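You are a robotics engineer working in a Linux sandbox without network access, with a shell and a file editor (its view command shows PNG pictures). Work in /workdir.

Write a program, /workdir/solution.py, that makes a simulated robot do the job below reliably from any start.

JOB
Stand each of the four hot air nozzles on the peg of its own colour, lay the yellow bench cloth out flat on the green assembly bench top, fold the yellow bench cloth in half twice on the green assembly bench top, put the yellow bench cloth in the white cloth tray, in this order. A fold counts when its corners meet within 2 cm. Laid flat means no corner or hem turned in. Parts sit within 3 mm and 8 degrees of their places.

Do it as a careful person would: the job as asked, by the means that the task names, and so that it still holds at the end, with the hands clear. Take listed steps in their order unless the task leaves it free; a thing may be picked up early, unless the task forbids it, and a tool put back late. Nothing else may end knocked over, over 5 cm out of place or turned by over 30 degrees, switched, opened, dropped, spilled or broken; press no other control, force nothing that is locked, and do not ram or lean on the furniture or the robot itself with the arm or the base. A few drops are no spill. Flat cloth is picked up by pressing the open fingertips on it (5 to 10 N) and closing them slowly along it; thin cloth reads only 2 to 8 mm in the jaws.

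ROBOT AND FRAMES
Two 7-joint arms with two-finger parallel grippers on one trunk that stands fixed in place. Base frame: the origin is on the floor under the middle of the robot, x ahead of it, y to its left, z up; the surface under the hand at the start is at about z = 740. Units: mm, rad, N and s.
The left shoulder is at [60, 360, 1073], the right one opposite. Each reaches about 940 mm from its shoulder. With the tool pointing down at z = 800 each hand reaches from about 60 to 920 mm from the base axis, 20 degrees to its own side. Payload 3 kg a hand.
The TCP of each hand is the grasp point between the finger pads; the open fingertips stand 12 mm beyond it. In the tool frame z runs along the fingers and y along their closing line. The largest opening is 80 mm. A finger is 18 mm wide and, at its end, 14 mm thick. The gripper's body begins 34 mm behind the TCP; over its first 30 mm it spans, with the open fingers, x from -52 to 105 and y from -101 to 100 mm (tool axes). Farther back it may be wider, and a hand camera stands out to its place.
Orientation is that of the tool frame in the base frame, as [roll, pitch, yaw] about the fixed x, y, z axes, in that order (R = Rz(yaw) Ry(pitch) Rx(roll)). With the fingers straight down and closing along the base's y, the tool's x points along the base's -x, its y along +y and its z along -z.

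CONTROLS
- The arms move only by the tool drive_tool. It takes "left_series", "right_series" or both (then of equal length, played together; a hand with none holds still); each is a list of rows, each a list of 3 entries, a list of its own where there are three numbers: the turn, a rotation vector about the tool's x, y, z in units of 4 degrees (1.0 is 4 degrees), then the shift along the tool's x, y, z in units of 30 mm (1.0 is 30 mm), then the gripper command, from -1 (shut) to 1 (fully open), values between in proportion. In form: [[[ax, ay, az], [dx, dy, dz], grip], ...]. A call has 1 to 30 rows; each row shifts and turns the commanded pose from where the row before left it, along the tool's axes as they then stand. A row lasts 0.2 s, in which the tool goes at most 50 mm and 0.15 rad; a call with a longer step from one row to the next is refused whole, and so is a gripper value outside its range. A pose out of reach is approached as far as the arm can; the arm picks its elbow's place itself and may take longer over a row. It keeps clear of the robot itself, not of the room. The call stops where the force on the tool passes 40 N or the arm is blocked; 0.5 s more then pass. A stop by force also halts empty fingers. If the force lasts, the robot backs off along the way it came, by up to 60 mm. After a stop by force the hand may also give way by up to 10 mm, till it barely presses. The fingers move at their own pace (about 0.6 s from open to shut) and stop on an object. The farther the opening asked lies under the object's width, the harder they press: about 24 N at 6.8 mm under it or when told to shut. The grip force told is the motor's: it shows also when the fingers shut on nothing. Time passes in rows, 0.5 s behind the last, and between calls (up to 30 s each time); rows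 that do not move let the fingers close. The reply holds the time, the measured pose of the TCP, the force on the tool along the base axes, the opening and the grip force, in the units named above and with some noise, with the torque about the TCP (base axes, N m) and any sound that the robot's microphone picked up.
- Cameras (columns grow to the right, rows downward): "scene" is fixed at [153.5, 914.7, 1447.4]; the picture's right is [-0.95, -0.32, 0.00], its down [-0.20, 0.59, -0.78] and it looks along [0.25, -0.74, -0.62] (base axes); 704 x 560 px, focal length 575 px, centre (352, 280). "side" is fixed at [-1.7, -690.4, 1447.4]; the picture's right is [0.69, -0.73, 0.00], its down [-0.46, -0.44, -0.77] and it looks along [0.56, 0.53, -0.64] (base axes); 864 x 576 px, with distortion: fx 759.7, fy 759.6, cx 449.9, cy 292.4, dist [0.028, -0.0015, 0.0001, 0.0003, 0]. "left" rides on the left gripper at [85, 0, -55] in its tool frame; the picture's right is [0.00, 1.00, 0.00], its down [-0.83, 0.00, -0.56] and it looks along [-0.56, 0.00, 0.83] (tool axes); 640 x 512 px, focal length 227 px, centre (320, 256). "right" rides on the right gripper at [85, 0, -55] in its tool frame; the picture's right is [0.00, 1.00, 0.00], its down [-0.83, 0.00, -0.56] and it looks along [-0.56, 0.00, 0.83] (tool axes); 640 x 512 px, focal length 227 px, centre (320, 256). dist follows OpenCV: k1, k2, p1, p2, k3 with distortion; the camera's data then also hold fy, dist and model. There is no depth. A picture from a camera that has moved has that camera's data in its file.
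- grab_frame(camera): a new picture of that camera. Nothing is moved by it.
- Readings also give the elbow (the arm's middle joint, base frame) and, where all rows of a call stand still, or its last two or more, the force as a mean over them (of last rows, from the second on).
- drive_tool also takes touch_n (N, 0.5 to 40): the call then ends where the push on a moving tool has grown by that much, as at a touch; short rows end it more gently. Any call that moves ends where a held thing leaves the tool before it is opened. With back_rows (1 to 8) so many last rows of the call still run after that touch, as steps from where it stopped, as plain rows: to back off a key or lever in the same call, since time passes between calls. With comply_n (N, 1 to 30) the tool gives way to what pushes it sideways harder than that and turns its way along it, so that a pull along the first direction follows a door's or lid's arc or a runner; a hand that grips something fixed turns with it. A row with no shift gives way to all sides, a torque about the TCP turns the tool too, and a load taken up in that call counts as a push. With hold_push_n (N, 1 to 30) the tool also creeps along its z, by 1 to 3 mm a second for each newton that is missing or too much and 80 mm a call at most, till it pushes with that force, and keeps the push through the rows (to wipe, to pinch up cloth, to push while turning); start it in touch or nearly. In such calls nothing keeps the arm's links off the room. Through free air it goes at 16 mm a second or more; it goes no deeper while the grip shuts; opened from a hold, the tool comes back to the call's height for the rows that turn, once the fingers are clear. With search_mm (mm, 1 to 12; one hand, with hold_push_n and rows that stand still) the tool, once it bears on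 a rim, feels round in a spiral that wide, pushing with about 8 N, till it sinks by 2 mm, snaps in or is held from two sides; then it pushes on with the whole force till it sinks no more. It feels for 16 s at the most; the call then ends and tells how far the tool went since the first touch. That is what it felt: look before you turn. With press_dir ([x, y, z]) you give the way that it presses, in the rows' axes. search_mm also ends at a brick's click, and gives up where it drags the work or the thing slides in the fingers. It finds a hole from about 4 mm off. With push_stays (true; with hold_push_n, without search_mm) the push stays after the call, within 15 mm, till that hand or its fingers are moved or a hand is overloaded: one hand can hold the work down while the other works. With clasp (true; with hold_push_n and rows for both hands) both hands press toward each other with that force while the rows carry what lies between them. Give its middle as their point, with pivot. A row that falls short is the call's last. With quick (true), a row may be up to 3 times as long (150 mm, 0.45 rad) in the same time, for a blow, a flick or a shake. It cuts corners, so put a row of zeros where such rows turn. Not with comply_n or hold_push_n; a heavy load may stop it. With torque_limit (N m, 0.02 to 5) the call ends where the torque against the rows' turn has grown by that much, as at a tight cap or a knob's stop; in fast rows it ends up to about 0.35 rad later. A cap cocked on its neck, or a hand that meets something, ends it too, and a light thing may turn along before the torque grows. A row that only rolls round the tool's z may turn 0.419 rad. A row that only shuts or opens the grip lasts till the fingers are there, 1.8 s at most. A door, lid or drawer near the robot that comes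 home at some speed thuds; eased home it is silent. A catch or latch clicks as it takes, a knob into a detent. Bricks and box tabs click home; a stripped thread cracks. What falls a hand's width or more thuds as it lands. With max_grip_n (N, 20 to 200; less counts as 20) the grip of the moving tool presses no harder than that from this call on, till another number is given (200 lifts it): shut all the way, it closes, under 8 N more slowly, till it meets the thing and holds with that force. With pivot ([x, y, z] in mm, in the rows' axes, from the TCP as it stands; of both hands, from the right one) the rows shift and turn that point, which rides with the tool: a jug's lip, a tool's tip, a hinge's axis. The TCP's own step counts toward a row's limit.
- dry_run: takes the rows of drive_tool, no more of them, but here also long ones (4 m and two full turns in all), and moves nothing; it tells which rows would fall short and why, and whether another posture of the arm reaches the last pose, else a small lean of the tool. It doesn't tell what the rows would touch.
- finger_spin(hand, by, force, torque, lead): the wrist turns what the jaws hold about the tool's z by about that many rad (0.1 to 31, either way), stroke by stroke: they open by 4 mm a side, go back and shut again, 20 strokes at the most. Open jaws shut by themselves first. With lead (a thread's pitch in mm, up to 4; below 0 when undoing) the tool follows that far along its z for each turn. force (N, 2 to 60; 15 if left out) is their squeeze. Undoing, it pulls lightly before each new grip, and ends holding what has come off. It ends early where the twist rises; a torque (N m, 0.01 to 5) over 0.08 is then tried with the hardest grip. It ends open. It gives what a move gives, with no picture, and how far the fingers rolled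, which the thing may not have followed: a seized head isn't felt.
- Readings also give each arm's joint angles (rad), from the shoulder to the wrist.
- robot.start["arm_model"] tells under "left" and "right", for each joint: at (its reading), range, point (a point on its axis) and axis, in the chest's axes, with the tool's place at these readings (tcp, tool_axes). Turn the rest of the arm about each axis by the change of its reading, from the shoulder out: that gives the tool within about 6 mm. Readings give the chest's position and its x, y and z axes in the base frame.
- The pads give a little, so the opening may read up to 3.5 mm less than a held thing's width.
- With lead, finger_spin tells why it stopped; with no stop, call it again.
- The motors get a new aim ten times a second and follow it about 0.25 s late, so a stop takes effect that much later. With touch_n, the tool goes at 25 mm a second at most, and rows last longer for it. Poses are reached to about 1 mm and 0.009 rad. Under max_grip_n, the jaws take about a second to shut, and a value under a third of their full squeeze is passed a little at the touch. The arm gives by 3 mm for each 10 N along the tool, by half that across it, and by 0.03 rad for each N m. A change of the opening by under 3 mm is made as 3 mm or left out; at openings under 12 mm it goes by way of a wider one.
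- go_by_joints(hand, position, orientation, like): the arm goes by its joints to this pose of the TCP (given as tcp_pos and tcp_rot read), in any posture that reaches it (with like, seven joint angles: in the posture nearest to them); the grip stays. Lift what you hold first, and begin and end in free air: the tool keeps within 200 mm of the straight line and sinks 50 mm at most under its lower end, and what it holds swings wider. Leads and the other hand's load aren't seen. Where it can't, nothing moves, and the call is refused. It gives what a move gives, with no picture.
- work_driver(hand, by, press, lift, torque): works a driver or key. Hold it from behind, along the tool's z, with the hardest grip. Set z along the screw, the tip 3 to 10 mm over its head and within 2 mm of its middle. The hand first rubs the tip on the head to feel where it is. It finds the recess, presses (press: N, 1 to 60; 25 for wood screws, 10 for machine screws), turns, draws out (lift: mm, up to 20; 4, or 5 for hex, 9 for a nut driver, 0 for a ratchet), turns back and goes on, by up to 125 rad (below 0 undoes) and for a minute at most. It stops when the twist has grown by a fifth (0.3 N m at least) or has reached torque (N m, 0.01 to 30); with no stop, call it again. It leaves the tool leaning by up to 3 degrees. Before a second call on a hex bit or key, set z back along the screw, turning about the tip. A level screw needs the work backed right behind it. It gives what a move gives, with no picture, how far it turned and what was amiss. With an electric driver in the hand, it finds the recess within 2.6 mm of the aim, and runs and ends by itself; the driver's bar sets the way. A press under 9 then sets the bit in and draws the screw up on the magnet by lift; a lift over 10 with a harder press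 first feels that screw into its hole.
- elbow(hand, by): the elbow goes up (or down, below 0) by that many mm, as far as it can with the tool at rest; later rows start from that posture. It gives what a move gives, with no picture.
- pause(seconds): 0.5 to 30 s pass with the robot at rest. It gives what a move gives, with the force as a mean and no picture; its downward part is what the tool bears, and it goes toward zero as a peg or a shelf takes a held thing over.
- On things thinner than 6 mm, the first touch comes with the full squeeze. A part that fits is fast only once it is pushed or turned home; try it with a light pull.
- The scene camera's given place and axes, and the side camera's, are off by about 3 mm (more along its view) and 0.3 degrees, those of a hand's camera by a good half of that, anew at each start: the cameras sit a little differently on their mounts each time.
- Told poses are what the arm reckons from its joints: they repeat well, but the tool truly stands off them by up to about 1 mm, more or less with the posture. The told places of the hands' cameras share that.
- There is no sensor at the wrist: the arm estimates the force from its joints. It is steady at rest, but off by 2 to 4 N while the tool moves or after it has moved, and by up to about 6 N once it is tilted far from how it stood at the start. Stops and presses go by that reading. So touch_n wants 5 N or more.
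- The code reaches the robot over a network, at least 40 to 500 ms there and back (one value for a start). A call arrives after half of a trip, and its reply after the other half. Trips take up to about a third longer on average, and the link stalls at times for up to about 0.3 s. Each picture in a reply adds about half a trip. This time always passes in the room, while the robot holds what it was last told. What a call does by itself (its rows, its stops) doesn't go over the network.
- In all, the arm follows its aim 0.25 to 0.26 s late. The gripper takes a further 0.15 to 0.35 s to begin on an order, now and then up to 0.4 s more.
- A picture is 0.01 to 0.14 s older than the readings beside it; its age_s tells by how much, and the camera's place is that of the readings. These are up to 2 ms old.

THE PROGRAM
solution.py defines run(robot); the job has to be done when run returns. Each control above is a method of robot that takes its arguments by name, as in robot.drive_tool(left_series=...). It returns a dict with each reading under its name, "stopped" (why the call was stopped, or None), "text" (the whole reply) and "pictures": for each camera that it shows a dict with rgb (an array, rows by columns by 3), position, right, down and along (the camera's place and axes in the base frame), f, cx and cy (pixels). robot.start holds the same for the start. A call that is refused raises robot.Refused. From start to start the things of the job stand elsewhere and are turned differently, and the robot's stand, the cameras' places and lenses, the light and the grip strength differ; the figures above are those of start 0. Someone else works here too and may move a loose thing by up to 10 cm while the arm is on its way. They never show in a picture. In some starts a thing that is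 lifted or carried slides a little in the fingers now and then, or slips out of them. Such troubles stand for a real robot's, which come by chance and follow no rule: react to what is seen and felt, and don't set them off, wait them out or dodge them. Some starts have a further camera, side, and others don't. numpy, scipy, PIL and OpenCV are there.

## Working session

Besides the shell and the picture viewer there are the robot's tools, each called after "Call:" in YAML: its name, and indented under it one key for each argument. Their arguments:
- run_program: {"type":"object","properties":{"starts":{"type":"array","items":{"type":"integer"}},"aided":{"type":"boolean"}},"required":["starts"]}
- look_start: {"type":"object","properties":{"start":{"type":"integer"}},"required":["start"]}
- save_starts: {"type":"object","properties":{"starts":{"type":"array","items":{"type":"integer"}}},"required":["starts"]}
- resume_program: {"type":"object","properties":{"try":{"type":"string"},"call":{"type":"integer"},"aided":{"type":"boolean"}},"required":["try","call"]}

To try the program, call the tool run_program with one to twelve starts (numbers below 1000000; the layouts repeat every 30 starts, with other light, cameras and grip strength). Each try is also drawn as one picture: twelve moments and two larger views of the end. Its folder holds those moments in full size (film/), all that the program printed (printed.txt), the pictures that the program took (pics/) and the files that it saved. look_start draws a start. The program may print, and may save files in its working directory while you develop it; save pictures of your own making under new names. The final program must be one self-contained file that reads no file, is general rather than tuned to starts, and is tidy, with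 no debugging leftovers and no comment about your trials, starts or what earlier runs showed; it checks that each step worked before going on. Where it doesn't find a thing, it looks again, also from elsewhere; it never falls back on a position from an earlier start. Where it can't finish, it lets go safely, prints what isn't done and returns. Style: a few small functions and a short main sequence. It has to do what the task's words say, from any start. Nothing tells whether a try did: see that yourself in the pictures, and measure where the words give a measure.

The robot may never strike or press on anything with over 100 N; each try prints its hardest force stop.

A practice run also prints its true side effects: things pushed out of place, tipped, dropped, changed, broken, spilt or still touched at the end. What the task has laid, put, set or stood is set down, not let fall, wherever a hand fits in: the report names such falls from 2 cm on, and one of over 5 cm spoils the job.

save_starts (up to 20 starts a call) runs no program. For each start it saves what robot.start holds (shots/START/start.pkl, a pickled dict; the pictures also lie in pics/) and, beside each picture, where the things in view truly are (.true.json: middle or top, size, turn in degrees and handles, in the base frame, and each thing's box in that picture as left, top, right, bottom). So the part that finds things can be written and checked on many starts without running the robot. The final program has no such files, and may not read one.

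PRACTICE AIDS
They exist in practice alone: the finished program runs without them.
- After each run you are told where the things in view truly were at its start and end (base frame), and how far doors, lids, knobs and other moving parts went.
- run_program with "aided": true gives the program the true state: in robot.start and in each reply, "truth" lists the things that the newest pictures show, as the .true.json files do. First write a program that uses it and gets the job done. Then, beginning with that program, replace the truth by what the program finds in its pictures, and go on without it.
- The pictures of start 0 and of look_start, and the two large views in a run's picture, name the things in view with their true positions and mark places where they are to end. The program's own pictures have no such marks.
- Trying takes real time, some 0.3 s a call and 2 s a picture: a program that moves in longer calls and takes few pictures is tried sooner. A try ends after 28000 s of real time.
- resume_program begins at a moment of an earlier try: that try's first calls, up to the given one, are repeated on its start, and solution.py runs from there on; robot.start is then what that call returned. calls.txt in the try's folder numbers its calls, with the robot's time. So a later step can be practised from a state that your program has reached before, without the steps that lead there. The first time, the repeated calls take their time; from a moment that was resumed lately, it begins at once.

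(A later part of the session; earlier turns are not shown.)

```bash
cd /workdir && cat src/a_rig.py src/f_main.py
```

```text
"""Stand four nozzles on their pegs, spread a cloth, fold it twice and put it in the tray.

Lengths are in mm and angles in degrees, in the robot's base frame.
"""
from contextlib import suppress
from functools import cached_property
from itertools import product
from typing import NamedTuple

import cv2
import numpy as np
from scipy import ndimage
from scipy.interpolate import CubicHermiteSpline
from scipy.optimize import least_squares
from scipy.spatial.transform import Rotation

BENCH_Z = 740.0
BENCH_TINT = np.array([-0.33, 0.0, -0.20], np.float32)
HANDS = ("left", "right")
SIDE = {"left": 1, "right": -1}
UP = np.array([0.0, 0.0, 1.0])


class Trouble(Exception):
    """A step could not be carried out."""


class Slipped(Exception):
    """A grip missed or was lost; the step can be tried again."""


def vec(*values):
    return np.array(values, float)


def unit(v):
    return np.asarray(v, float) / max(np.linalg.norm(v), 1e-9)


def length(v):
    return float(np.linalg.norm(v))


def heading(angle):
    """The level unit vector at this angle from the x axis."""
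    return vec(np.cos(np.radians(angle)), np.sin(np.radians(angle)), 0)


def bearing(v):
    return float(np.degrees(np.arctan2(v[1], v[0])))


def wrap(angle, middle=0.0, period=360.0):
    return (angle - middle + period / 2) % period - period / 2 + middle


def at_height(p, z):
    return vec(p[0], p[1], z)


# ---------------------------------------------------------------- moving

FINGERS_DOWN = np.diag([-1.0, 1.0, -1.0])
SHOULDER = {"left": vec(60, 360, 1073), "right": vec(60, -360, 1073)}


class Pose(NamedTuple):
    """A hand's aim. At yaw 0 its camera is on the robot's side; tilt lowers the camera."""
    p: np.ndarray
    yaw: float = 0.0
    tilt: float = 0.0
    roll: float = 0.0
    jaw: float = 80.0
    step: float = 45.0

    @property
    def axes(self):
        turn = Rotation.from_euler("ZYX", [self.yaw, -self.tilt, self.roll], degrees=True)
        return turn.as_matrix() @ FINGERS_DOWN

    def but(self, **changes):
        return self._replace(**changes)

    def moved(self, shift, **changes):
        return self._replace(p=self.p + shift, **changes)

    def backed(self, distance, **changes):
        return self.moved(-distance * self.axes[:, 2], **changes)

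    def at_height(self, z, **changes):
        return self._replace(p=at_height(self.p, z), **changes)

    def touching(self, z):
        """The pose at the height where the lowest edge of its fingertips is at z."""
        return self.at_height(z + abs(self.axes[2]) @ (9, self.jaw / 2 + 14, 12))

    def towards(self, other, share):
        return Pose(*(a + (b - a) * share for a, b in zip(self, other)))


def eased(pose, hand="right", least=0):
    """Leans a pose that the arm could not reach upright: inwards near its shoulder, outwards far from it."""
    out = pose.p - SHOULDER[hand]
    far, leans = length(out[:2]), np.radians(np.arange(60))
    wrist = np.hypot(far - 210 * np.sin(leans) - 88 * np.cos(leans), out[2] + 210 * np.cos(leans) - 88 * np.sin(leans))
    lean = max(least, np.argmax(wrist <= max(690, wrist.min()))) - np.clip((300 - far) / 3.5, 0, 25)
    tilt, roll, _ = lean * heading(bearing(out) - pose.yaw)
    return pose.but(tilt=pose.tilt + tilt, roll=pose.roll + roll)


def rows_needed(start, end):
    turn = length([end.yaw - start.yaw, end.tilt - start.tilt, end.roll - start.roll])
    return int(np.ceil(max(length(end.p - start.p) / end.step, turn / min(7.5, end.step / 2), 1)))


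def row_between(start, end):
    turn = Rotation.from_matrix(start.axes.T @ end.axes).as_rotvec(degrees=True)
    shift = start.axes.T @ (end.p - start.p)
    return [(turn / 4).tolist(), (shift / 30).tolist(), float(np.clip(end.jaw / 40 - 1, -1, 1))]


class Rig:
    """Moves the hands through lists of poses and keeps the latest readings."""

    def __init__(self, robot):
        self.robot = robot
        self.reading = robot.start
        self.aim = {hand: Pose(None) for hand in HANDS}
        self.mount = {hand: np.zeros(6) for hand in HANDS}
        for hand in HANDS:
            self.aim[hand] = self.measured(hand)

    def measured(self, hand):
        axes = Rotation.from_euler("xyz", self.reading[hand + "_tcp_rot"]).as_matrix()
        yaw, pitch, roll = Rotation.from_matrix(axes @ FINGERS_DOWN).as_euler("ZYX", degrees=True)
        aim = self.aim[hand]
        return Pose(vec(*self.reading[hand + "_tcp_pos"]), wrap(yaw, aim.yaw), -pitch, roll, aim.jaw)

    def opening(self, hand):
        return self.reading[hand + "_opening"]

    def holds(self, hand):
        return self.aim[hand].jaw == 0 and self.opening(hand) > 0.7

    def track(self, paths):
        """Every hand's pose, row by row, from its present aim along its path."""
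        track = {hand: [self.aim[hand]] for hand in paths}
        for leg in zip(*paths.values()):
            starts = [track[hand][-1] for hand in paths]
            count = max(map(rows_needed, starts, leg))
            for hand, start, end in zip(paths, starts, leg):
                track[hand] += [start.towards(end, (i + 1) / count) for i in range(count)]
        return track

    def move(self, paths, **options):
        """Follows the paths together. Returns why it ended early, or None."""
        track = self.track(paths)
        for first in range(0, len(next(iter(track.values()))) - 1, 30):
            part = {hand: poses[first:first + 31] for hand, poses in track.items()}
            series = {hand + "_series": list(map(row_between, poses, poses[1:])) for hand, poses in part.items()}
            self.reading = self.robot.drive_tool(**series, **options)
            reason = self.reading["stopped"] or next((key for key in self.reading if "out of reach" in key), None)
            for hand, poses in part.items():
                self.aim[hand] = poses[-1].but(step=45.0)
                if reason or "hold_push_n" in options:
                    self.aim[hand] = self.measured(hand)
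            if reason:
                return reason
        return None

    def go(self, hand, *poses, **options):
        return self.move({hand: poses}, **options)

    def travel(self, hand, pose):
        """Takes an empty hand to a pose in free air, and sets its elbow upright if that has drifted aside."""
        pose = eased(pose, hand)
        self.go(hand, pose)
        if abs(self.reading[hand + "_joint angles"][2]) > 0.5:
            swing = bearing(pose.p - SHOULDER[hand])
            shoulder, wrist = -SIDE[hand] * np.radians([swing, swing - pose.yaw])
            turn = Rotation.from_matrix(pose.axes).as_euler("xyz")
            with suppress(self.robot.Refused):
                self.reading = self.robot.go_by_joints(hand=hand, position=pose.p.tolist(), orientation=turn.tolist(),
                                                       like=[float(shoulder), 0, 0, 2.2, 0, 1, float(wrist)])
                self.aim[hand] = pose

    def look(self, hand):
        return View(self.robot.grab_frame(camera=hand)["pictures"][hand], self.mount[hand])


# ---------------------------------------------------------------- seeing

def bench_green(logs):
    return (logs[..., 0] - logs[..., 1] < -0.15) & (logs[..., 2] - logs[..., 1] < -0.05)


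class View:
    """A picture with its camera; mount corrects the camera's place and turn in its own axes."""

    def __init__(self, picture, mount=np.zeros(6)):
        self.picture = picture
        self.rgb = np.ascontiguousarray(picture["rgb"])
        axes = np.array([picture["right"], picture["down"], picture["along"]], float).T
        self.place = vec(*picture["position"]) + axes @ mount[:3]
        self.axes = axes @ Rotation.from_rotvec(mount[3:], degrees=True).as_matrix()
        self.focal = picture["f"]
        self.centre = vec(picture["cx"], picture["cy"]) - 0.5

    def pixel(self, points):
        local = (np.asarray(points, float) - self.place) @ self.axes
        return self.centre + self.focal * local[..., :2] / np.maximum(local[..., 2:], 1e-3)

    def ray(self, pixels):
        flat = (np.asarray(pixels, float) - self.centre) / self.focal
        return np.concatenate([flat, np.ones_like(flat[..., :1])], -1) @ self.axes.T

    def on_level(self, pixels, z):
        rays = self.ray(pixels)
        return self.place + rays * (z - self.place[2]) / np.minimum(rays[..., 2:], -1e-6)

    @cached_property
    def logs(self):
        """Log red, green and blue, balanced so that the green bench top has its usual tint."""
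        logs = np.log(cv2.GaussianBlur(self.rgb.astype(np.float32), (0, 0), 0.8) + 6)
        tints = (logs - logs[..., 1:2])[bench_green(logs)]
        return logs + BENCH_TINT - np.median(tints, 0) if len(tints) > 15000 else logs

    @cached_property
    def bench(self):
        return bench_green(self.logs)

    @cached_property
    def cues(self):
        """How strongly each pixel looks like each collar colour, or like metal, from -1 to 1."""
        red, green, blue = np.moveaxis(self.logs, -1, 0)
        coarse = np.clip(self.logs[::2, ::2] * 44, 0, 255).astype(np.uint8)
        ground = cv2.resize(cv2.medianBlur(coarse, 41), red.shape[::-1]) / np.float32(44)
        blue_bench = ndimage.maximum_filter(ground[..., 2] - ground[..., 0], 41) > 0.4
        yellow_hue = np.minimum(red - green + 0.1, green - red + 0.45)
        green_hue = np.minimum(green - blue, green - red) - 0.2
        cues = {"red": np.minimum(red - green - 0.45, green - blue + 0.3),
                "yellow": np.minimum(green - blue - 0.6, 2 * yellow_hue) - 9 * ndimage.maximum_filter(self.cloth, 9),
                "green": 2 * np.minimum(green - (red + blue) / 2 - 0.36, green_hue),
                "blue": np.minimum(blue - red - np.where(blue_bench, 0.66, 0.4), blue - green - 0.1)}
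        change = self.logs - ground
        strange = np.linalg.norm(change - 0.85 * change.mean(-1, keepdims=True), axis=-1)
        cues["metal"] = np.minimum(2.5 * (strange - 0.1), -np.max(list(cues.values()), 0))
        return {name: np.clip(cue / 0.15, -1, 1) for name, cue in cues.items()}

    @cached_property
    def cloth(self):
        """The pixels of the patches of cloth yellow that are larger than a nozzle or run out of the picture."""
        red, green, blue = np.moveaxis(self.logs, -1, 0)
        yellow = (green - blue > 0.42) & (red - green > -0.08) & (red - green < 0.5)
        core = ndimage.binary_opening(yellow, np.ones((3, 3)))
        _, patches, stats, middles = cv2.connectedComponentsWithStats(core.astype(np.uint8))
        left, top, width, _, pixels = stats.T
        large = (self.area(middles, pixels, BENCH_Z + 15) > 1300) | (left == 0) | (top == 0) | (left + width == red.shape[1])
        sheen = (green - blue > 0.24) & (red - green > -0.08)
        return ndimage.binary_fill_holes(ndimage.binary_dilation(core & large[patches], iterations=4, mask=sheen & ~self.bench))

    def area(self, middles, pixels, z):
        """The area, square to the line of sight, of patches of so many pixels that lie at this height."""
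        depths = (self.on_level(middles, z) - self.place) @ self.axes[:, 2]
        return pixels * (depths / self.focal) ** 2 / np.linalg.norm(self.ray(middles), axis=-1)

    def sample(self, image, points, outside=0.0):
        """The image's values where the points show; outside where the hand hides them."""
        columns, rows = np.moveaxis(self.pixel(points), -1, 0)
        values = ndimage.map_coordinates(image, [rows, columns], order=1, cval=outside)
        hidden = (rows > 430) | ((rows > 312) & (np.abs(columns - self.centre[0]) > 75))
        return np.where(hidden, outside, values)


def blobs(view, colour, z, least, most):
    """The middle pixels of the patches of a colour whose area, taken at this height, lies between the bounds."""
    mask = ndimage.binary_opening(view.cues[colour] > -0.3, np.ones((3, 3)))
    _, _, stats, middles = cv2.connectedComponentsWithStats(mask.astype(np.uint8))
    areas = view.area(middles[1:], stats[1:, cv2.CC_STAT_AREA], z)
    return middles[1:][(areas > least) & (areas < most)]


# ---------------------------------------------------------------- the job

def withdraw(rig):
    """Sets down anything still held, and takes the open hands up and aside."""
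    for hand in HANDS:
        pose = rig.aim[hand] = rig.measured(hand)
        if rig.holds(hand):
            rig.go(hand, eased(Pose(at_height(pose.p, TOUCH_Z + 8), pose.yaw, jaw=0, step=10), hand), touch_n=7)
            release(rig, [hand])
        rig.go(hand, eased(Pose(at_height(rig.aim[hand].p, 980), pose.yaw), hand))


def run(robot):
    rig = Rig(robot)
    undone = ["standing the nozzles on their pegs", "folding the cloth and putting it in the tray"]
    try:
        rig.go("left", Pose(vec(520, 300, 1060), 0, -25))
        site = rack_nozzles(rig, find_site(rig))
        undone.pop(0)
        put_cloth_away(rig, site)
        undone = ["the last check of the nozzles"]
        rack_nozzles(rig, site)
        print("The job is done.")
    except (Trouble, robot.Refused) as trouble:
        print(f"Not done: {'; '.join(undone)} ({trouble}).")
    withdraw(rig)
```

View /workdir/view/a.png

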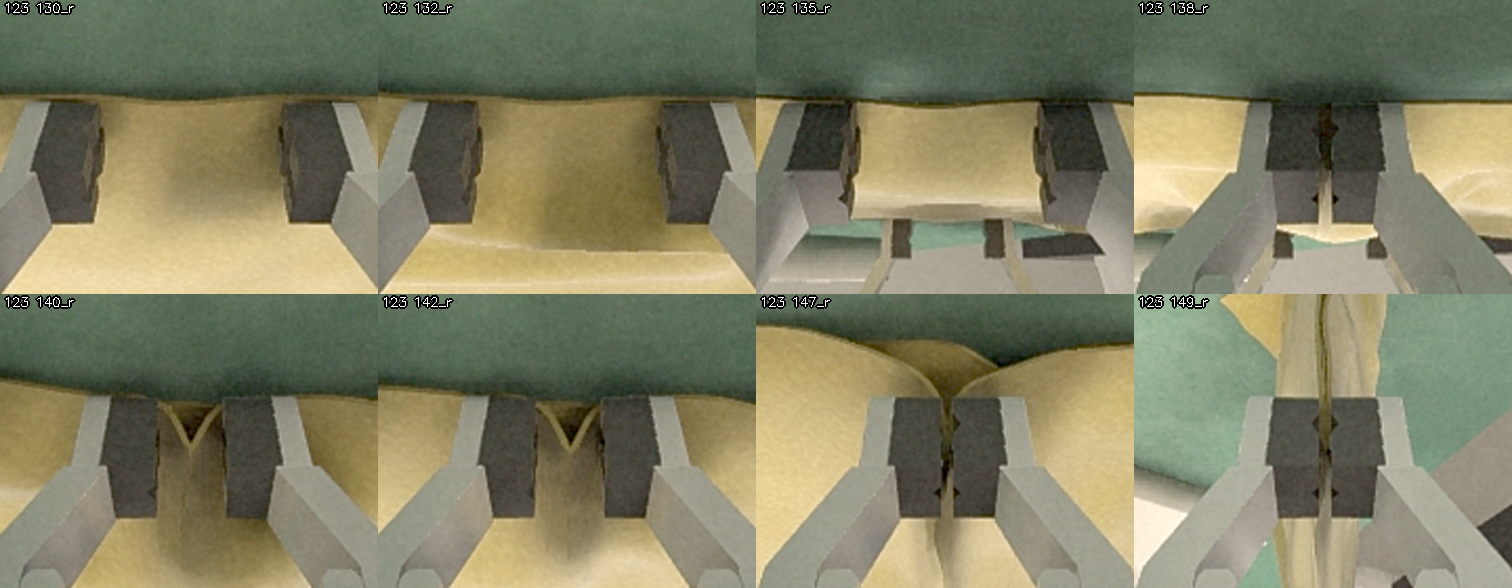

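```bash
cd /workdir && for f in x21 x27 x28 x29 x30 x31; do echo "#### $f"; cat src/$f.py; done
```

```text
#### x21
LANES={16:(374.,19.4,Tray(593.1,367.8,-14.1)),19:(372.,51.3,Tray(647.5,414.6,6.4)),3:(371.,48.3,Tray(594.5,396.4,-1.7)),12:(374.,29,Tray(658.8,393,17.7)),7:(372.,32.5,Tray(597.9,387.9,-11.6)),10:(350.,-75.2,Tray(469,276.1,-13.8)),20:(371.,20.2,Tray(555.6,372,16.2)),22:(350.,-62.5,Tray(525.6,291.4,-7.3)),4:(373.,34.5,Tray(584,384.5,8))}
def show(rig,lane):
    patch=find_cloth(rig,lane); print(np.round(patch.box),len(patch.cells),meet())
    return patch
def snap(rig,tag,turn,m,cam='right'):
    rig.robot.grab_frame(camera=cam); c=np.array(SPY.truth['yellow bench cloth']['own_corners'])
    print(tag,str(((c-at_height(m,740))@vec(heading(turn),heading(turn+90),UP).T).round().astype(int).tolist()).replace(', ',','),rig.opening('left'),rig.opening('right'))
def variant():
    import os
    for k in range(99):
        try: os.mkdir(f'/workdir/lock/{START}_{k}'); return k
        except FileExistsError: pass
def run(robot):
    global START
    spy=Spy(robot); spy.cloth_on=True; rig=Rig(spy); patch=cloth_patch(View(robot.start['pictures']['left']))
    START=min(AMONG,key=lambda s:abs(LANES[s][1]-4-patch.middle[1])); lane=Lane(*LANES[START],np.array([[0,0,-999,1.]]))
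    try: experiment(rig,lane,patch)
    except Exception: log(traceback.format_exc()); print(traceback.format_exc()[-300:])
#### x27
AMONG=(10,20,22)
def pinch2(rig,grips,stop,rise,rows,snapper):
    hover(rig, {hand: grip.pose for hand, grip in grips.items()})
    rig.move({hand: [grip.pose.at_height(760, step=8)] for hand, grip in grips.items()}, touch_n=12)
    rig.move({hand: [rig.aim[hand]] * 5 + [rig.aim[hand].moved(min(1,k/2) * grip.slide, jaw=stop) for k in range(1,rows+1)]
              for hand, grip in grips.items()}, hold_push_n=max(grip.push for grip in grips.values()))
    
    rig.move({hand: [grip.pose.at_height(rig.aim[hand].p[2]+rise, jaw=stop).moved(grip.slide)] * 3 + [grip.pose.at_height(rig.aim[hand].p[2]+rise, jaw=0).moved(grip.slide)] * 4 for hand,grip in grips.items()})
    hold(rig, {hand: [rig.aim[hand].moved(25 * UP, step=13)] for hand in grips})
    rig.aim |= {hand: rig.measured(hand) for hand in grips}
W=((36,0,80,10),(36,0,80,10),(100,0,80,12),(100,80,80,30))
def fold2(rig,lane,patch,ahead=0,jaw=80,push=20,inset=8,z=790,x=290,way=W,drag=50,stop=18,rise=7,rows=6):
    grips=middle_grips(patch,inset,ahead,jaw=jaw,push=push); l,r=grips['left'][0].p,grips['right'][0].p; t=bearing(l-r)-90; mid=lambda:hand_line(rig)[0]
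    pinch2(rig,grips,stop,rise,rows,lambda tag:snap(rig,tag,t,mid()))
    middle, span, turn = hand_line(rig)
    places = landing(lane.point(x, 15, z), heading(30), 140, drag)
    carry_line(rig, span + 3, [at_height(middle, places[0][2])], turn, 30); snap(rig,'hung',t,mid())
    carry_line(rig, span + 3, places, 30, 30)
    m=mid(); snap(rig,'laid',30,m)
    rig.move({hand: [rig.aim[hand].moved(a * heading(30) + rise * UP, jaw=j, step=step) for a, rise, j, step in way] for hand in HANDS})
    snap(rig,'free',30,m); print(meet())
def experiment(rig,lane,patch):
    v=V[variant()]; print(v); fold2(rig,lane,patch,**v)
W2=((15,25,0,12),(51,25,80,10),(51,25,80,10),(115,25,80,12),(115,100,80,30))
def rel(tag,patch):
    c=np.array(SPY.truth['yellow bench cloth']['own_corners']); a=heading(wrap(patch.box.turn+90,45,180)); b=np.cross(UP,a)
    print(tag,np.round(patch.box),((c-c[0])@np.array([a,b,UP]).T).round().astype(int).tolist(),meet())
def stow_b(rig,lane,patch,off=0,drag=15,depth=34):
    tray=lane.tray; b=heading(wrap(patch.box.turn,135,180))
    grip=edge_grip(patch.edge(patch.middle+off*np.cross(b,UP),b),-b,depth,-150)
    pinch2(rig,{'left':grip._replace(slide=grip.slide*(1-20/grip.pose.jaw),push=16)},20,7,5,None); rig.aim['left']=rig.aim['left'].but(roll=0); print('o',rig.opening('left')); p=rig.aim['left']; ahead=heading(tray.turn+180)
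    places=landing(tray.point(-74,off-12,768),ahead,200,drag)
    up=[Pose(at_height(p.p-40*b,860),p.yaw,jaw=0,step=25),Pose(at_height(p.p-120*b,1010),p.yaw,jaw=0,step=25)]
    hold(rig,{'left':[eased(q,'left') for q in up+[Pose(at_height(places[0],1010),tray.turn-90,jaw=0,step=25)]]}); snap(rig,'hung',tray.turn+90,rig.aim['left'].p,'left')
    hold(rig,{'left':[eased(Pose(q+4*UP,tray.turn-90,jaw=0,step=20),'left') for q in places]})
    release(rig,['left'],jaw=26)
def stow_c(rig,lane,patch,drag=10,depth=34):
    tray=lane.tray; a=heading(wrap(patch.box.turn+90,45,180))
    grip=edge_grip(patch.edge(patch.middle,a),-a,depth,-60)
    pinch(rig,{'left':grip}); p=rig.aim['left']; ahead=heading(tray.turn+90)
    places=landing(tray.point(0,58,768),ahead,140,drag)
    up=[Pose(at_height(p.p-30*a,840),p.yaw,jaw=0,step=25),Pose(at_height(p.p-80*a,970),p.yaw,jaw=0,step=25)]
    hold(rig,{'left':[eased(q,'left') for q in up+[Pose(at_height(places[0],970),tray.turn,jaw=0,step=25)]]}); snap(rig,'hung',tray.turn+90,rig.aim['left'].p,'left')
    hold(rig,{'left':[eased(Pose(q+4*UP,tray.turn,jaw=0,step=20),'left') for q in places]})
    release(rig,['left'],jaw=26)
def experiment(rig,lane,patch):
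    v,st,w=V[variant()]; print(v,st.__name__,w); fold2(rig,lane,patch,**{**dict(z=762,way=W2,x=270),**v})
    patch=find_cloth(rig,lane); rel('fold2',patch); st(rig,lane,patch,**w)
    patch=cloth_patch(look_down(rig,'left',lane.tray.point(0,0,1000))); rel('tray',patch)
#### x28
AMONG=(10,20,22)
def film(rig,lane,patch,ahead=0,inset=4,jaw=80,push=20,stops=(52,27,0),first=0):
    grips=middle_grips(patch,inset,ahead,jaw=jaw,push=push); l,r=grips['left'][0].p,grips['right'][0].p; t=bearing(l-r)-90
    s=lambda tag:snap(rig,tag,t,hand_line(rig)[0])
    if first:
        rig.move({h:[g.pose.at_height(850)] for h,g in grips.items()})
        pinch(rig,{'left':middle_grips(patch,10,ahead,jaw=44,push=12)['left']}); rig.go('left',rig.aim['left'].at_height(first,step=12))
        grips={'right':grips['right']}
    hover(rig, {hand: grip.pose for hand, grip in grips.items()})
    rig.move({hand: [grip.pose.at_height(760, step=8)] for hand, grip in grips.items()}, touch_n=12)
    if first: s('open')
    for stop in stops:
        rig.move({hand: [rig.aim[hand]] * 5 + [rig.aim[hand].but(jaw=stop)]*5 for hand in grips}, hold_push_n=push); s('gather')
    for dz in (20,140):
        z=rig.aim['right'].p[2]+dz
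        rig.move({hand: [rig.aim[hand].at_height(max(z,rig.aim[hand].p[2]),step=16)] for hand in HANDS}); s('up')
def experiment(rig,lane,patch):
    v=V[variant()]; print(v); film(rig,lane,patch,**v)
#### x29
AMONG=(16,)
def rel(tag,patch):
    c=np.array(SPY.truth['yellow bench cloth']['own_corners']); a=heading(wrap(patch.box.turn+90,45,180)); b=np.cross(UP,a)
    print(tag,np.round(patch.box),str(((c-at_height(c.mean(0),740))@np.array([a,b,UP]).T).round().astype(int).tolist()).replace(', ',','),meet())
def finish(rig,lane,t,span=None):
    s=lambda tag:snap(rig,tag,t,hand_line(rig)[0])
    middle, span0, turn = hand_line(rig); span=span or span0+3
    places = landing(lane.point(280, 15, 765), heading(30), 150, 50)
    carry_line(rig, span, [at_height(middle, places[0][2])], turn, 30); s('hung')
    carry_line(rig, span, places, 30, 30)
    release(rig, HANDS, 8 * heading(30)); patch=find_cloth(rig,lane); rel('fold2',patch); return patch
def ridge(rig,lane,patch,first=815,jaw=38,inset=30,push=12,lin=10,fwd=14):
    l=middle_grips(patch,lin,0,jaw=38,push=12)['left']; r=middle_grips(patch,inset,0,jaw=jaw,push=push)['right']
    t=bearing(l.pose.p-r.pose.p)-90; m=(l.pose.p+r.pose.p)/2; span=length(l.pose.p-r.pose.p)
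    s=lambda tag:snap(rig,tag,t,m)
    rig.move({'left':[l.pose.at_height(850)],'right':[r.pose.at_height(850).moved(-30*heading(t+90))]})
    pinch(rig,{'left':l}); rig.go('left',rig.aim['left'].at_height(first,step=12,tilt=12).moved(-fwd*heading(t+90)))
    rig.go('right',r.pose.at_height(770)); s('open')
    pinch(rig,{'right':r}); s('got')
    rig.go('right',rig.aim['right'].at_height(first,step=15))
    return finish(rig,lane,t,span-2)
def side(rig,lane,patch,depth=34,roll=1.5,push=14):
    l=middle_grips(patch,10,0,jaw=38,push=12)['left']; e=middle_grips(patch,0,0)['right'].pose.p; way=unit(l.pose.p-e)
    t=bearing(way)-90; r=edge_grip(e,way,depth,t); r=r._replace(pose=r.pose.but(roll=np.sign(r.pose.roll)*roll),push=push); l=l._replace(pose=l.pose.but(tilt=12))
    s=lambda tag:snap(rig,tag,t,hand_line(rig)[0])
    rig.move({'right':[r.pose.at_height(850)]}); hover(rig,{'right':r.pose}); rig.go('right',r.pose.at_height(760,step=8)); s('open')
    pinch(rig,{'right':r}); s('got')
    rig.go('right',rig.aim['right'].at_height(810,step=12)); s('up')
def experiment(rig,lane,patch):
    f,v=V[variant()]; print(f.__name__,v); f(rig,lane,patch,**v)
def peel(rig,lane,patch,back=15,first=12,second=0,rise=5,lin=12,push=7):
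    G=middle_grips(patch,first,0); l=middle_grips(patch,lin,0,jaw=38)['left']; r=G['right']; way=unit(l.pose.p-r.pose.p); t=bearing(way)-90; m=(l.pose.p+r.pose.p)/2
    s=lambda tag:snap(rig,tag,t,m)
    hover(rig,{'left':l.pose,'right':r.pose})
    rig.go('right',r.pose.at_height(760,step=8),touch_n=12)
    rig.go('right',*[rig.aim['right']]*5,*[rig.aim['right'].but(jaw=0)]*3,hold_push_n=7)
    p=r.pose.at_height(754+rise,jaw=0,step=5)
    rig.go('right',p,p.moved(back*way),p.moved(back*way,jaw=36),p.moved(back*way,jaw=36),p.moved((second-first)*way,jaw=36),p.moved((second-first)*way,jaw=36)); s('peeled')
    grips={'left':l,'right':r._replace(pose=r.pose.moved((second-first)*way),slide=0*way)}
    rig.move({hand: [grip.pose.at_height(760, step=8)] for hand, grip in grips.items()}, touch_n=12)
    rig.move({hand: [rig.aim[hand]] * 5 + [rig.aim[hand].moved(share * grip.slide, jaw=0) for share in (0.5, 1, 1)] for hand, grip in grips.items()}, hold_push_n=push)
    rig.move({hand: [rig.aim[hand].moved(25 * UP, step=13,jaw=0)] for hand in grips}); rig.aim |= {hand: rig.measured(hand) for hand in grips}; s('got')
    return finish(rig,lane,t)
def knead(rig,lane,patch,inset=12,push=7,jaw=36,n=3,ahead=0):
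    r=middle_grips(patch,inset,ahead,jaw=jaw)['right']; l=middle_grips(patch,12,0)['left']; way=unit(l.pose.p-r.pose.p); t=bearing(way)-90; m=(l.pose.p+r.pose.p)/2
    s=lambda tag:snap(rig,tag,t,m)
    hover(rig,{'right':r.pose}); rig.go('right',r.pose.at_height(760,step=8),touch_n=12)
    for k in range(n):
        rig.go('right',*[rig.aim['right']]*4,*[rig.aim['right'].but(jaw=0)]*2,hold_push_n=push); rig.go('right',*[rig.aim['right']]*2); s('shut')
        if k<n-1: rig.go('right',*[rig.aim['right'].but(jaw=jaw)]*3); s('open')
    rig.go('right',rig.aim['right'].moved(25*UP,step=13)); s('up')
#### x30
AMONG=(16,)
def rel(tag,patch):
    c=np.array(SPY.truth['yellow bench cloth']['own_corners']); a=heading(wrap(patch.box.turn+90,45,180)); b=np.cross(UP,a)
    print(tag,np.round(patch.box),str(((c-at_height(c.mean(0),740))@np.array([a,b,UP]).T).round().astype(int).tolist()).replace(', ',','),meet())
def kpinch(rig,grips,need,pushes,snapper=None,cam='right'):
    hover(rig, {hand: grip.pose for hand, grip in grips.items()})
    rig.move({hand: [grip.pose.at_height(760, step=8)] for hand, grip in grips.items()}, touch_n=12)
    for hand,grip in grips.items():
        for k,push in enumerate(pushes):
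            if k: rig.go(hand,*[rig.aim[hand].but(jaw=grip.pose.jaw)]*3)
            rig.go(hand,*[rig.aim[hand]]*4,*[rig.aim[hand].but(jaw=0)]*2,hold_push_n=push); print(hand[0],push,rig.opening(hand),end='; ')
            if snapper: snapper()
            if rig.opening(hand)>need[hand]: break
    print()
    hold(rig, {hand: [rig.aim[hand].moved(25 * UP, step=13)] for hand in grips})
    rig.aim |= {hand: rig.measured(hand) for hand in grips}
def fold2(rig,lane,patch,inset=12):
    grips=middle_grips(patch,inset,0)
    kpinch(rig,dict(reversed(grips.items())),{'left':2,'right':3.4},(7,5,10,7))
    middle, span, turn = hand_line(rig)
    places = landing(lane.point(280, 15, 765), heading(30), 150, 50)
    carry_line(rig, span+3, [at_height(middle, places[0][2])], turn, 30)
    carry_line(rig, span+3, places, 30, 30)
    release(rig, HANDS, 8 * heading(30)); patch=find_cloth(rig,lane); rel('fold2',patch); return patch
def stow2(rig,lane,patch,inset=29,off=0,jaw=36,pushes=(7,5,10,14),need=5.5):
    tray=lane.tray; b=heading(wrap(patch.box.turn,135,180)); e=patch.edge(patch.middle+off*np.cross(b,UP),b)
    grip=Grip(Pose(at_height(e-inset*b,TOUCH_Z),wrap(bearing(b)-90,-150,180),jaw=jaw),0*b)
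    kpinch(rig,{'left':grip},{'left':need},pushes,lambda:rig.look('left'))
    start=rig.aim['left']; rig.look('left')
    places = landing(tray.point(-74+inset-17, off-12, 770), heading(tray.turn + 180), 210-inset, 15)
    lift = [Pose(at_height(start.p - back * b, z), start.yaw, jaw=0, step=25) for back, z in ((40, 860), (120, 1010))]
    lower = [Pose(place, tray.turn - 90, jaw=0, step=22) for place in (at_height(places[0], 1010), *places)]
    for path in (lift, lower): hold(rig, {"left": [eased(pose, "left") for pose in path]})
    release(rig, ["left"], 8*heading(tray.turn+180))
    patch=cloth_patch(look_down(rig,'left',lane.tray.point(0,0,1000))); rel('tray',patch)
def experiment(rig,lane,patch):
    v,f,w=V[variant()]; print(v,f.__name__,w); f(rig,lane,fold2(rig,lane,patch,**v),**w)
def epinch(rig,hand,grip,need,tries):
    hover(rig,{hand:grip.pose}); rig.go(hand,grip.pose.at_height(761,step=8),touch_n=12); rig.look(hand)
    for k,push in enumerate(tries):
        if k: rig.go(hand,rig.aim[hand].moved(2*UP),*[rig.aim[hand].moved(2*UP-grip.slide,jaw=grip.pose.jaw)]*4)
        n=8; p=rig.aim[hand]
        rig.go(hand,*[p]*5,*[p.moved(grip.slide*min(1,(i+1)/4),jaw=0) for i in range(n)],hold_push_n=push); print(push,rig.opening(hand),rig.reading[hand+'_tcp_pos'][2],end='; '); rig.look(hand)
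        if rig.opening(hand)>need: break
    hold(rig, {hand: [rig.aim[hand].moved(25 * UP, step=13)]}); rig.aim[hand]=rig.measured(hand); print(rig.opening(hand)); rig.look(hand)
def stow3(rig,lane,patch,depth=32,roll=2,off=0,tries=(7,7,12),need=3.3):
    tray=lane.tray; b=heading(wrap(patch.box.turn,135,180)); e=patch.edge(patch.middle+off*np.cross(b,UP),b)
    grip=edge_grip(e,-b,depth,-150); grip=grip._replace(pose=grip.pose.but(roll=np.sign(grip.pose.roll)*roll))
    epinch(rig,'left',grip,need,tries); start=rig.aim['left']
    if rig.opening('left')<need-.3: return
    places = landing(tray.point(-78, off-12, 770), heading(tray.turn + 180), 200, 15)
    lift = [Pose(at_height(start.p - back * b, z), start.yaw, jaw=0, step=25) for back, z in ((40, 860), (120, 1010))]
    lower = [Pose(place, tray.turn - 90, jaw=0, step=22) for place in (at_height(places[0], 1010), *places)]
    for path in (lift, lower): hold(rig, {"left": [eased(pose, "left") for pose in path]})
    release(rig, ["left"], 8*heading(tray.turn+180),30)
    patch=cloth_patch(look_down(rig,'left',lane.tray.point(0,0,1000))); rel('tray',patch)
def stow4(rig,lane,patch,depth=32,roll=2,tries=(7,7,12),need=3.3,lift=803):
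    tray=lane.tray; ahead = heading(wrap(patch.box.turn + 90, 45, 180))
    edge = patch.edge(patch.middle + 85 * np.cross(UP, ahead), ahead)
    grip=edge_grip(edge, -ahead, depth, bearing(ahead) - 90); grip=grip._replace(pose=grip.pose.but(roll=np.sign(grip.pose.roll)*roll))
    epinch(rig,'left',grip,need,tries)
    way = ((190, -290, 780, -110), (185, -135, lift, -45), (-40, 25, lift, -5), (-95, 52, 768, 0))
    hold(rig, {"left": [eased(Pose(tray.point(x, y, z), tray.turn + yaw, jaw=0, step=25), "left") for x, y, z, yaw in way]})
    release(rig, ["left"], jaw=26)
    patch=cloth_patch(look_down(rig,'left',lane.tray.point(0,0,1000))); rel('tray',patch)
def experiment(rig,lane,patch):
    f,w=V[variant()]; print(f.__name__,w); f(rig,lane,patch,**w)
def stow5(rig,lane,patch,depth=32,roll=2,tries=(7,7,12),need=3.3,h=880,diag=False,full=False):
    tray=lane.tray; a = heading(wrap(patch.box.turn + 90, 45, 180)); b=np.cross(UP,a)
    out=unit(a+b) if diag else a; edge=patch.extreme(out)-2*out if diag else patch.edge(patch.middle + 85 * b, a)
    grip=edge_grip(edge, -out, depth, bearing(a) - 90); grip=grip._replace(pose=grip.pose.but(roll=np.sign(grip.pose.roll)*roll))
    epinch(rig,'left',grip,need,tries); p=rig.aim['left']; dy=45*diag
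    end=tray.point(-95, 52, 768); ahead=heading(tray.turn+145); d=unit(patch.middle-p.p); d[2]=0
    P=lambda q,yaw:eased(Pose(q,yaw,jaw=0,step=25),'left')
    if full:
        places=landing(end,ahead,235,25)
        hold(rig,{'left':[P(at_height(p.p+40*d,860),p.yaw),P(at_height(p.p+130*d,1040),p.yaw),P(at_height(places[0],1040),tray.turn+dy)]}); rig.look('left')
        hold(rig,{'left':[P(q,tray.turn+dy) for q in places]})
    else:
        r=h-755; back=0.55*r+15
        way=[P(tray.point(190,-290,780),tray.turn-110+dy),P(tray.point(185,-135,h),tray.turn-45+dy),P(at_height(end-back*ahead,h),tray.turn-5+dy)]
        hold(rig,{'left':way}); rig.look('left')
        hold(rig,{'left':[P(at_height(end-(0.15*r+15)*ahead,755+r/2),tray.turn+dy),P(end-15*ahead,tray.turn+dy),P(end,tray.turn+dy)]})
    release(rig, ["left"], jaw=26)
    patch=cloth_patch(look_down(rig,'left',lane.tray.point(0,0,1000))); rel('tray',patch)
#### x31
def snapc(rig,tag,turn):
    rig.robot.grab_frame(camera='left'); c=np.array(SPY.truth['yellow bench cloth']['own_corners']); a=heading(turn); b=np.cross(UP,a)
    q=(c-at_height(c.mean(0),740))@np.array([a,b,UP]).T
    print(tag,'top-bot',np.round((q[1]+q[2]-q[0]-q[3])/2).astype(int).tolist(),'z',round(q[:,2].mean()),meet()[-4:],end=' | ')
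def trailer(p0,f0,p1,f1,L=160,n=12):
    w0,w1=p0-L*heading(f0),p1-L*heading(f1); D=length((w1-w0)[:2]); out=[]; last=f0
    for t in np.linspace(0,1,n+1)[1:]:
        w=(2*t**3-3*t*t+1)*w0+(t**3-2*t*t+t)*D*heading(f0)+(3*t*t-2*t**3)*w1+(t**3-t*t)*D*heading(f1)
        v=(6*t*t-6*t)*(w0-w1)+(3*t*t-4*t+1)*D*heading(f0)+(3*t*t-2*t)*D*heading(f1)
        last=wrap(bearing(v),last); out.append((w+L*heading(last),last))
    return out
def stow6(rig,lane,patch,s=0,h=803,low=775,L=160,snaps=(4,8),step=25,slope=0.7,depth=32):
    tray=lane.tray; a = heading(wrap(patch.box.turn + 90, 45, 180)); b=np.cross(UP,a)
    grip=edge_grip(patch.edge(patch.middle + s * b, a), -a, depth, bearing(a) - 90); grip=grip._replace(pose=grip.pose.but(roll=np.sign(grip.pose.roll)*2))
    epinch(rig,'left',grip,3.3,(7,7,12)); p=rig.aim['left']; off=np.degrees(np.arctan2(s,65))
    end=tray.point(-1.1*s,64-s/8,768); poses=[]
    for q,f in trailer(p.p,bearing(a)+off,end,tray.turn+90+off,L):
        y=(q-tray.point(0,0,0))@heading(tray.turn+90); z=min(np.interp(y,(-190,-130),(low,h)),768+length((q-end)[:2])*slope)
        poses.append(eased(Pose(at_height(q,z),f-off-90,jaw=0,step=step),'left'))
    for i,j in zip((0,*snaps),(*snaps,len(poses))):
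        hold(rig,{'left':poses[i:j]}); snapc(rig,j,poses[j-1].yaw+90)
    print(); release(rig, ["left"], jaw=26)
    patch=cloth_patch(look_down(rig,'left',lane.tray.point(0,0,1000))); rel('tray',patch)
```

```bash
cd /workdir && for f in x32 x33 x34 x38 x39; do echo "#### $f"; cat src/$f.py; done; ls; ls runs 2>/dev/null | tail -5
```

```text
#### x32
AMONG=(3,)
def rel(tag,patch):
    c=np.array(SPY.truth['yellow bench cloth']['own_corners']); a=heading(wrap(patch.box.turn+90,45,180)); b=np.cross(UP,a)
    print(tag,np.round(patch.box),str(((c-at_height(c.mean(0),740))@np.array([a,b,UP]).T).round().astype(int).tolist()).replace(', ',','),meet())
def finish(rig,lane,t,more=3):
    s=lambda tag:snap(rig,tag,t,hand_line(rig)[0])
    hold(rig, {hand: [rig.aim[hand].moved(25 * UP, step=13)] for hand in HANDS}); rig.aim |= {hand: rig.measured(hand) for hand in HANDS}; rig.look('right')
    middle, span, turn = hand_line(rig)
    places = landing(lane.point(280, 15, 765), heading(30), 150, 50)
    carry_line(rig, span+more, [at_height(middle, places[0][2])], turn, 30); s('hung')
    carry_line(rig, span+more, places, 30, 30)
    release(rig, HANDS, 8 * heading(30)); patch=find_cloth(rig,lane); rel('fold2',patch); return patch
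def shut(rig,hand,push=7):
    rig.go(hand,*[rig.aim[hand]]*4,*[rig.aim[hand].but(jaw=0)]*3,hold_push_n=push)
def fold3(rig,lane,patch,mode='drag',first=14,back=16,second=3,tilt=0,push=7,jaw=36,more=3,pj=36):
    l=middle_grips(patch,12,0)['left']; e=middle_grips(patch,0,0)['right'].pose; way=unit(l.pose.p-e.p); t=bearing(way)-90; m=(l.pose.p+e.p)/2
    s=lambda tag:snap(rig,tag,t,m); r=e.moved(first*way,jaw=pj)
    hover(rig,{'left':l.pose,'right':r}); s('at'); rig.move({'left':[l.pose.at_height(760,step=8)],'right':[r.at_height(760,step=8)]},touch_n=12)
    if mode=='drag':
        p=rig.aim['right']; rig.go('right',*[p]*4,p.moved(back*way,step=4),hold_push_n=5); ups=[rig.aim['right'].at_height(766)]
    else:
        shut(rig,'right'); print('first',rig.opening('right')); p=r.at_height(759,jaw=0,step=5); ups=[p,p.moved(back*way),*[p.moved(back*way,jaw=jaw)]*2]
    g=e.moved(second*way,jaw=jaw,tilt=tilt,step=8).at_height(762+tilt/8)
    rig.go('right',*ups,g,g); s('peeled')
    shut(rig,'right',push); s('got'); shut(rig,'left')
    return finish(rig,lane,t,more)
def experiment(rig,lane,patch):
    f,w=V[variant()]; print(f.__name__,w); f(rig,lane,patch,**w)
#### x33
def seps(rig):
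    v=rig.look('right'); c=np.array(SPY.truth['yellow bench cloth']['own_corners']); a=heading(30)
    far=c@a>(c@a).mean(); pairs=[(0,1),(2,3)] if far[0]!=far[1] else [(0,3),(1,2)]
    return np.array([abs((c[i]-c[j])@a) for i,j in pairs]),v
def tipped(p,tilt):
    tip=p.p+12*p.axes[:,2]; q=p.but(tilt=tilt); return q.but(p=tip-12*q.axes[:,2])
def probe(rig,lane,patch,kinds):
    for pos,(name,o) in zip((0,-60,60,-30,30,-90,90,-45,45,0),kinds):
        e=middle_grips(patch,0,pos)['right'].pose; way=heading(e.yaw); jaw=o.get('jaw',36); push=o.get('push',7)
        g=tipped(e.moved(o.get('inset',3)*way,jaw=jaw),o.get('tilt',0))
        if rig.aim['right'].p[2]>800: hover(rig,{'right':g})
        else: rig.go('right',rig.aim['right'].at_height(775),g.at_height(775)); rig.aim['right']=rig.measured('right')
        rig.go('right',g.at_height(761,step=8)); d0,_=seps(rig); p=rig.aim['right']; rows=[p]*4
        if 'back' in o: p=p.moved(o['back']*way,step=4); rows.append(p)
        if 'rock' in o: p=tipped(p,o['rock']).but(step=8); rows.append(p)
        if o.get('slow'): rows+=[p.but(jaw=j) for j in np.arange(jaw-3.2,11,-3.2)]
        rig.go('right',*rows,*[p.but(jaw=0)]*3,hold_push_n=push); d1,_=seps(rig)
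        print(name,pos,'o',rig.opening('right'),'z',rig.reading['right_tcp_pos'][2],(d0-d1).round().astype(int).tolist(),end=' | ')
        p=rig.aim['right']; q=tipped(p,o.get('tilt',0)).moved(-o.get('back',0)*way,jaw=jaw+4,step=8)
        rig.go('right',*[p.but(jaw=jaw+4)]*2,q,hold_push_n=7)
A=('p3',{}); B=('rock',dict(back=10,rock=15,inset=3)); C=('slow12',dict(inset=12,slow=1)); D=('p12',dict(inset=12))
#### x34
def fold4(rig,lane,patch,first=2,back=15,tilt=15,jaw=36,j1=36,more=3,push=7,pre=0,ret=0):
    l=middle_grips(patch,12,0)['left']; e=middle_grips(patch,0,0)['right'].pose; way=unit(l.pose.p-e.p); t=bearing(way)-90; m=(l.pose.p+e.p)/2
    s=lambda tag:snap(rig,tag,t,m); r=tipped(e.moved(first*way,jaw=j1),pre)
    hover(rig,{'left':l.pose,'right':r}); rig.move({'left':[l.pose.at_height(760,step=8)],'right':[r.at_height(760,step=8)]},touch_n=12)
    shut(rig,'right'); s('first')
    p=rig.aim['right'].moved(5*UP,step=6); q=tipped(p.moved(back*way),tilt)
    rig.go('right',p,q); s('back')
    rig.go('right',*[q]*4,q.but(jaw=jaw),q.but(jaw=jaw),hold_push_n=push); s('open')
    shut(rig,'right',push); s('got'); shut(rig,'left')
    rig.go('right',tipped(rig.aim['right'].moved(4*UP),0).but(step=8))
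    return finish(rig,lane,t,more)
def fold5(rig,lane,patch,first=5,back=12,tilt=22,jaw=36,j1=36,more=3,push=7,rejaw=24,rez=757,inset=11,regrip=True):
    l=middle_grips(patch,12,0)['left']; e=middle_grips(patch,0,0)['right'].pose; way=unit(l.pose.p-e.p); t=bearing(way)-90; m=(l.pose.p+e.p)/2
    s=lambda tag:snap(rig,tag,t,m); r=e.moved(first*way,jaw=j1)
    hover(rig,{'left':l.pose,'right':r}); rig.move({'left':[l.pose.at_height(760,step=8)],'right':[r.at_height(760,step=8)]},touch_n=12)
    shut(rig,'right')
    p=rig.aim['right'].moved(5*UP,step=6); q=tipped(p.moved(back*way),tilt)
    rig.go('right',p,q,*[q]*4,q.but(jaw=jaw),q.but(jaw=jaw),hold_push_n=push) if 0 else rig.go('right',p,q)
    rig.go('right',*[q]*4,q.but(jaw=jaw),q.but(jaw=jaw),hold_push_n=push); s('open')
    shut(rig,'right',push); s('got')
    rig.go('right',tipped(rig.aim['right'].moved(5*UP),0).but(step=8)); rig.aim['right']=rig.measured('right')
    if regrip:
        g=e.moved(inset*way,jaw=rejaw,step=6).at_height(rez)
        rig.go('right',*[rig.aim['right'].but(jaw=rejaw)]*2,g,g); s('free'); rig.go('right',*[g.but(jaw=0)]*2); s('regrip')
    shut(rig,'left')
    return finish(rig,lane,t,more)
#### x38
def slowfold(rig,lane,patch,inset=8,jaw=72,lj=72,push=14,stops=(56,36,14),more=3,ahead=0,dj=3.2):
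    G=middle_grips(patch,inset,ahead); l=middle_grips(patch,12,ahead)['left'].pose.but(jaw=lj); r=G['right'].pose.but(jaw=jaw); t=bearing(l.p-r.p)-90; m=(l.p+r.p)/2
    s=lambda tag:snap(rig,tag,t,m)
    hover(rig,{'left':l,'right':r}); rig.move({'left':[l.at_height(760,step=8)],'right':[r.at_height(760,step=8)]},touch_n=12)
    j=jaw; wig=0.02*heading(t+90)
    for stop in (*stops,0):
        js=list(np.arange(j-dj,max(stop,12)-0.1,-dj)) if stop else [0,0,0]; j=js[-1]
        rig.move({h:[rig.aim[h]]*4+[rig.aim[h].moved(i*wig,jaw=min(q,rig.aim[h].jaw)) for i,q in enumerate(js+js[-1:])] for h in HANDS},hold_push_n=push); s(f'j{j:.0f}')
    return finish(rig,lane,t,more)
#### x39
def towfold(rig,lane,patch,inset=12,jaw=40,lj=40,push=10,lift=25,lead=6,v=5,jaws=(40,40,36.5,33,29,24,0,0),more=3,ahead=0):
    l=middle_grips(patch,12,ahead)['left'].pose.but(jaw=lj); r=middle_grips(patch,inset,ahead)['right'].pose.but(jaw=jaw); way=unit(l.p-r.p); t=bearing(way)-90; m=(l.p+r.p)/2
    s=lambda tag:snap(rig,tag,t,m)
    hover(rig,{'left':l,'right':r}); rig.move({'left':[l.at_height(760,step=8)],'right':[r.at_height(760,step=8)]},touch_n=12)
    rig.go('right',*[rig.aim['right']]*5,hold_push_n=push); shut(rig,'left'); 
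    rig.go('left',rig.aim['left'].moved(lift*UP-lift**2/380*way,step=13)); s('left')
    a,b=rig.aim['left'],rig.aim['right']; n=len(jaws)-1
    rig.move({'left':[a.moved((v*min(i+1,n)+lead*min(1,(i+1)/2))*way) for i in range(n+1)],'right':[b.moved(v*min(i+1,n)*way,jaw=min(j,jaw)) for i,j in enumerate(jaws)]})
    print(rig.reading['left_force'],rig.reading['right_force'],hand_line(rig)[1]); s('got')
    rig.go('right',rig.aim['right'].moved(lift*UP,step=13))
    return finish(rig,lane,t,more-lead)
__pycache__
allp.py
an1.py
cc.py
cs.py
csum.sh
cv.py
cz.py
dev.py
ed.py
f1.py
f2.py
fing.py
gp.py
hz.py
lay.py
lg.sh
lock
log.txt
mk.sh
mk4.sh
mk5.sh
mk6.sh
mock.py
mock2.py
mont.py
nsum.sh
pf.py
pics
pz.py
runs
shots
solution.py
src
start0
summ.py
t1.py
t2.py
t3.py
t4.py
t5.py
tow.py
tv.py
view
vis.py
z.py
120_start3
120_start7
121_start3
122_start3
123_start3
```

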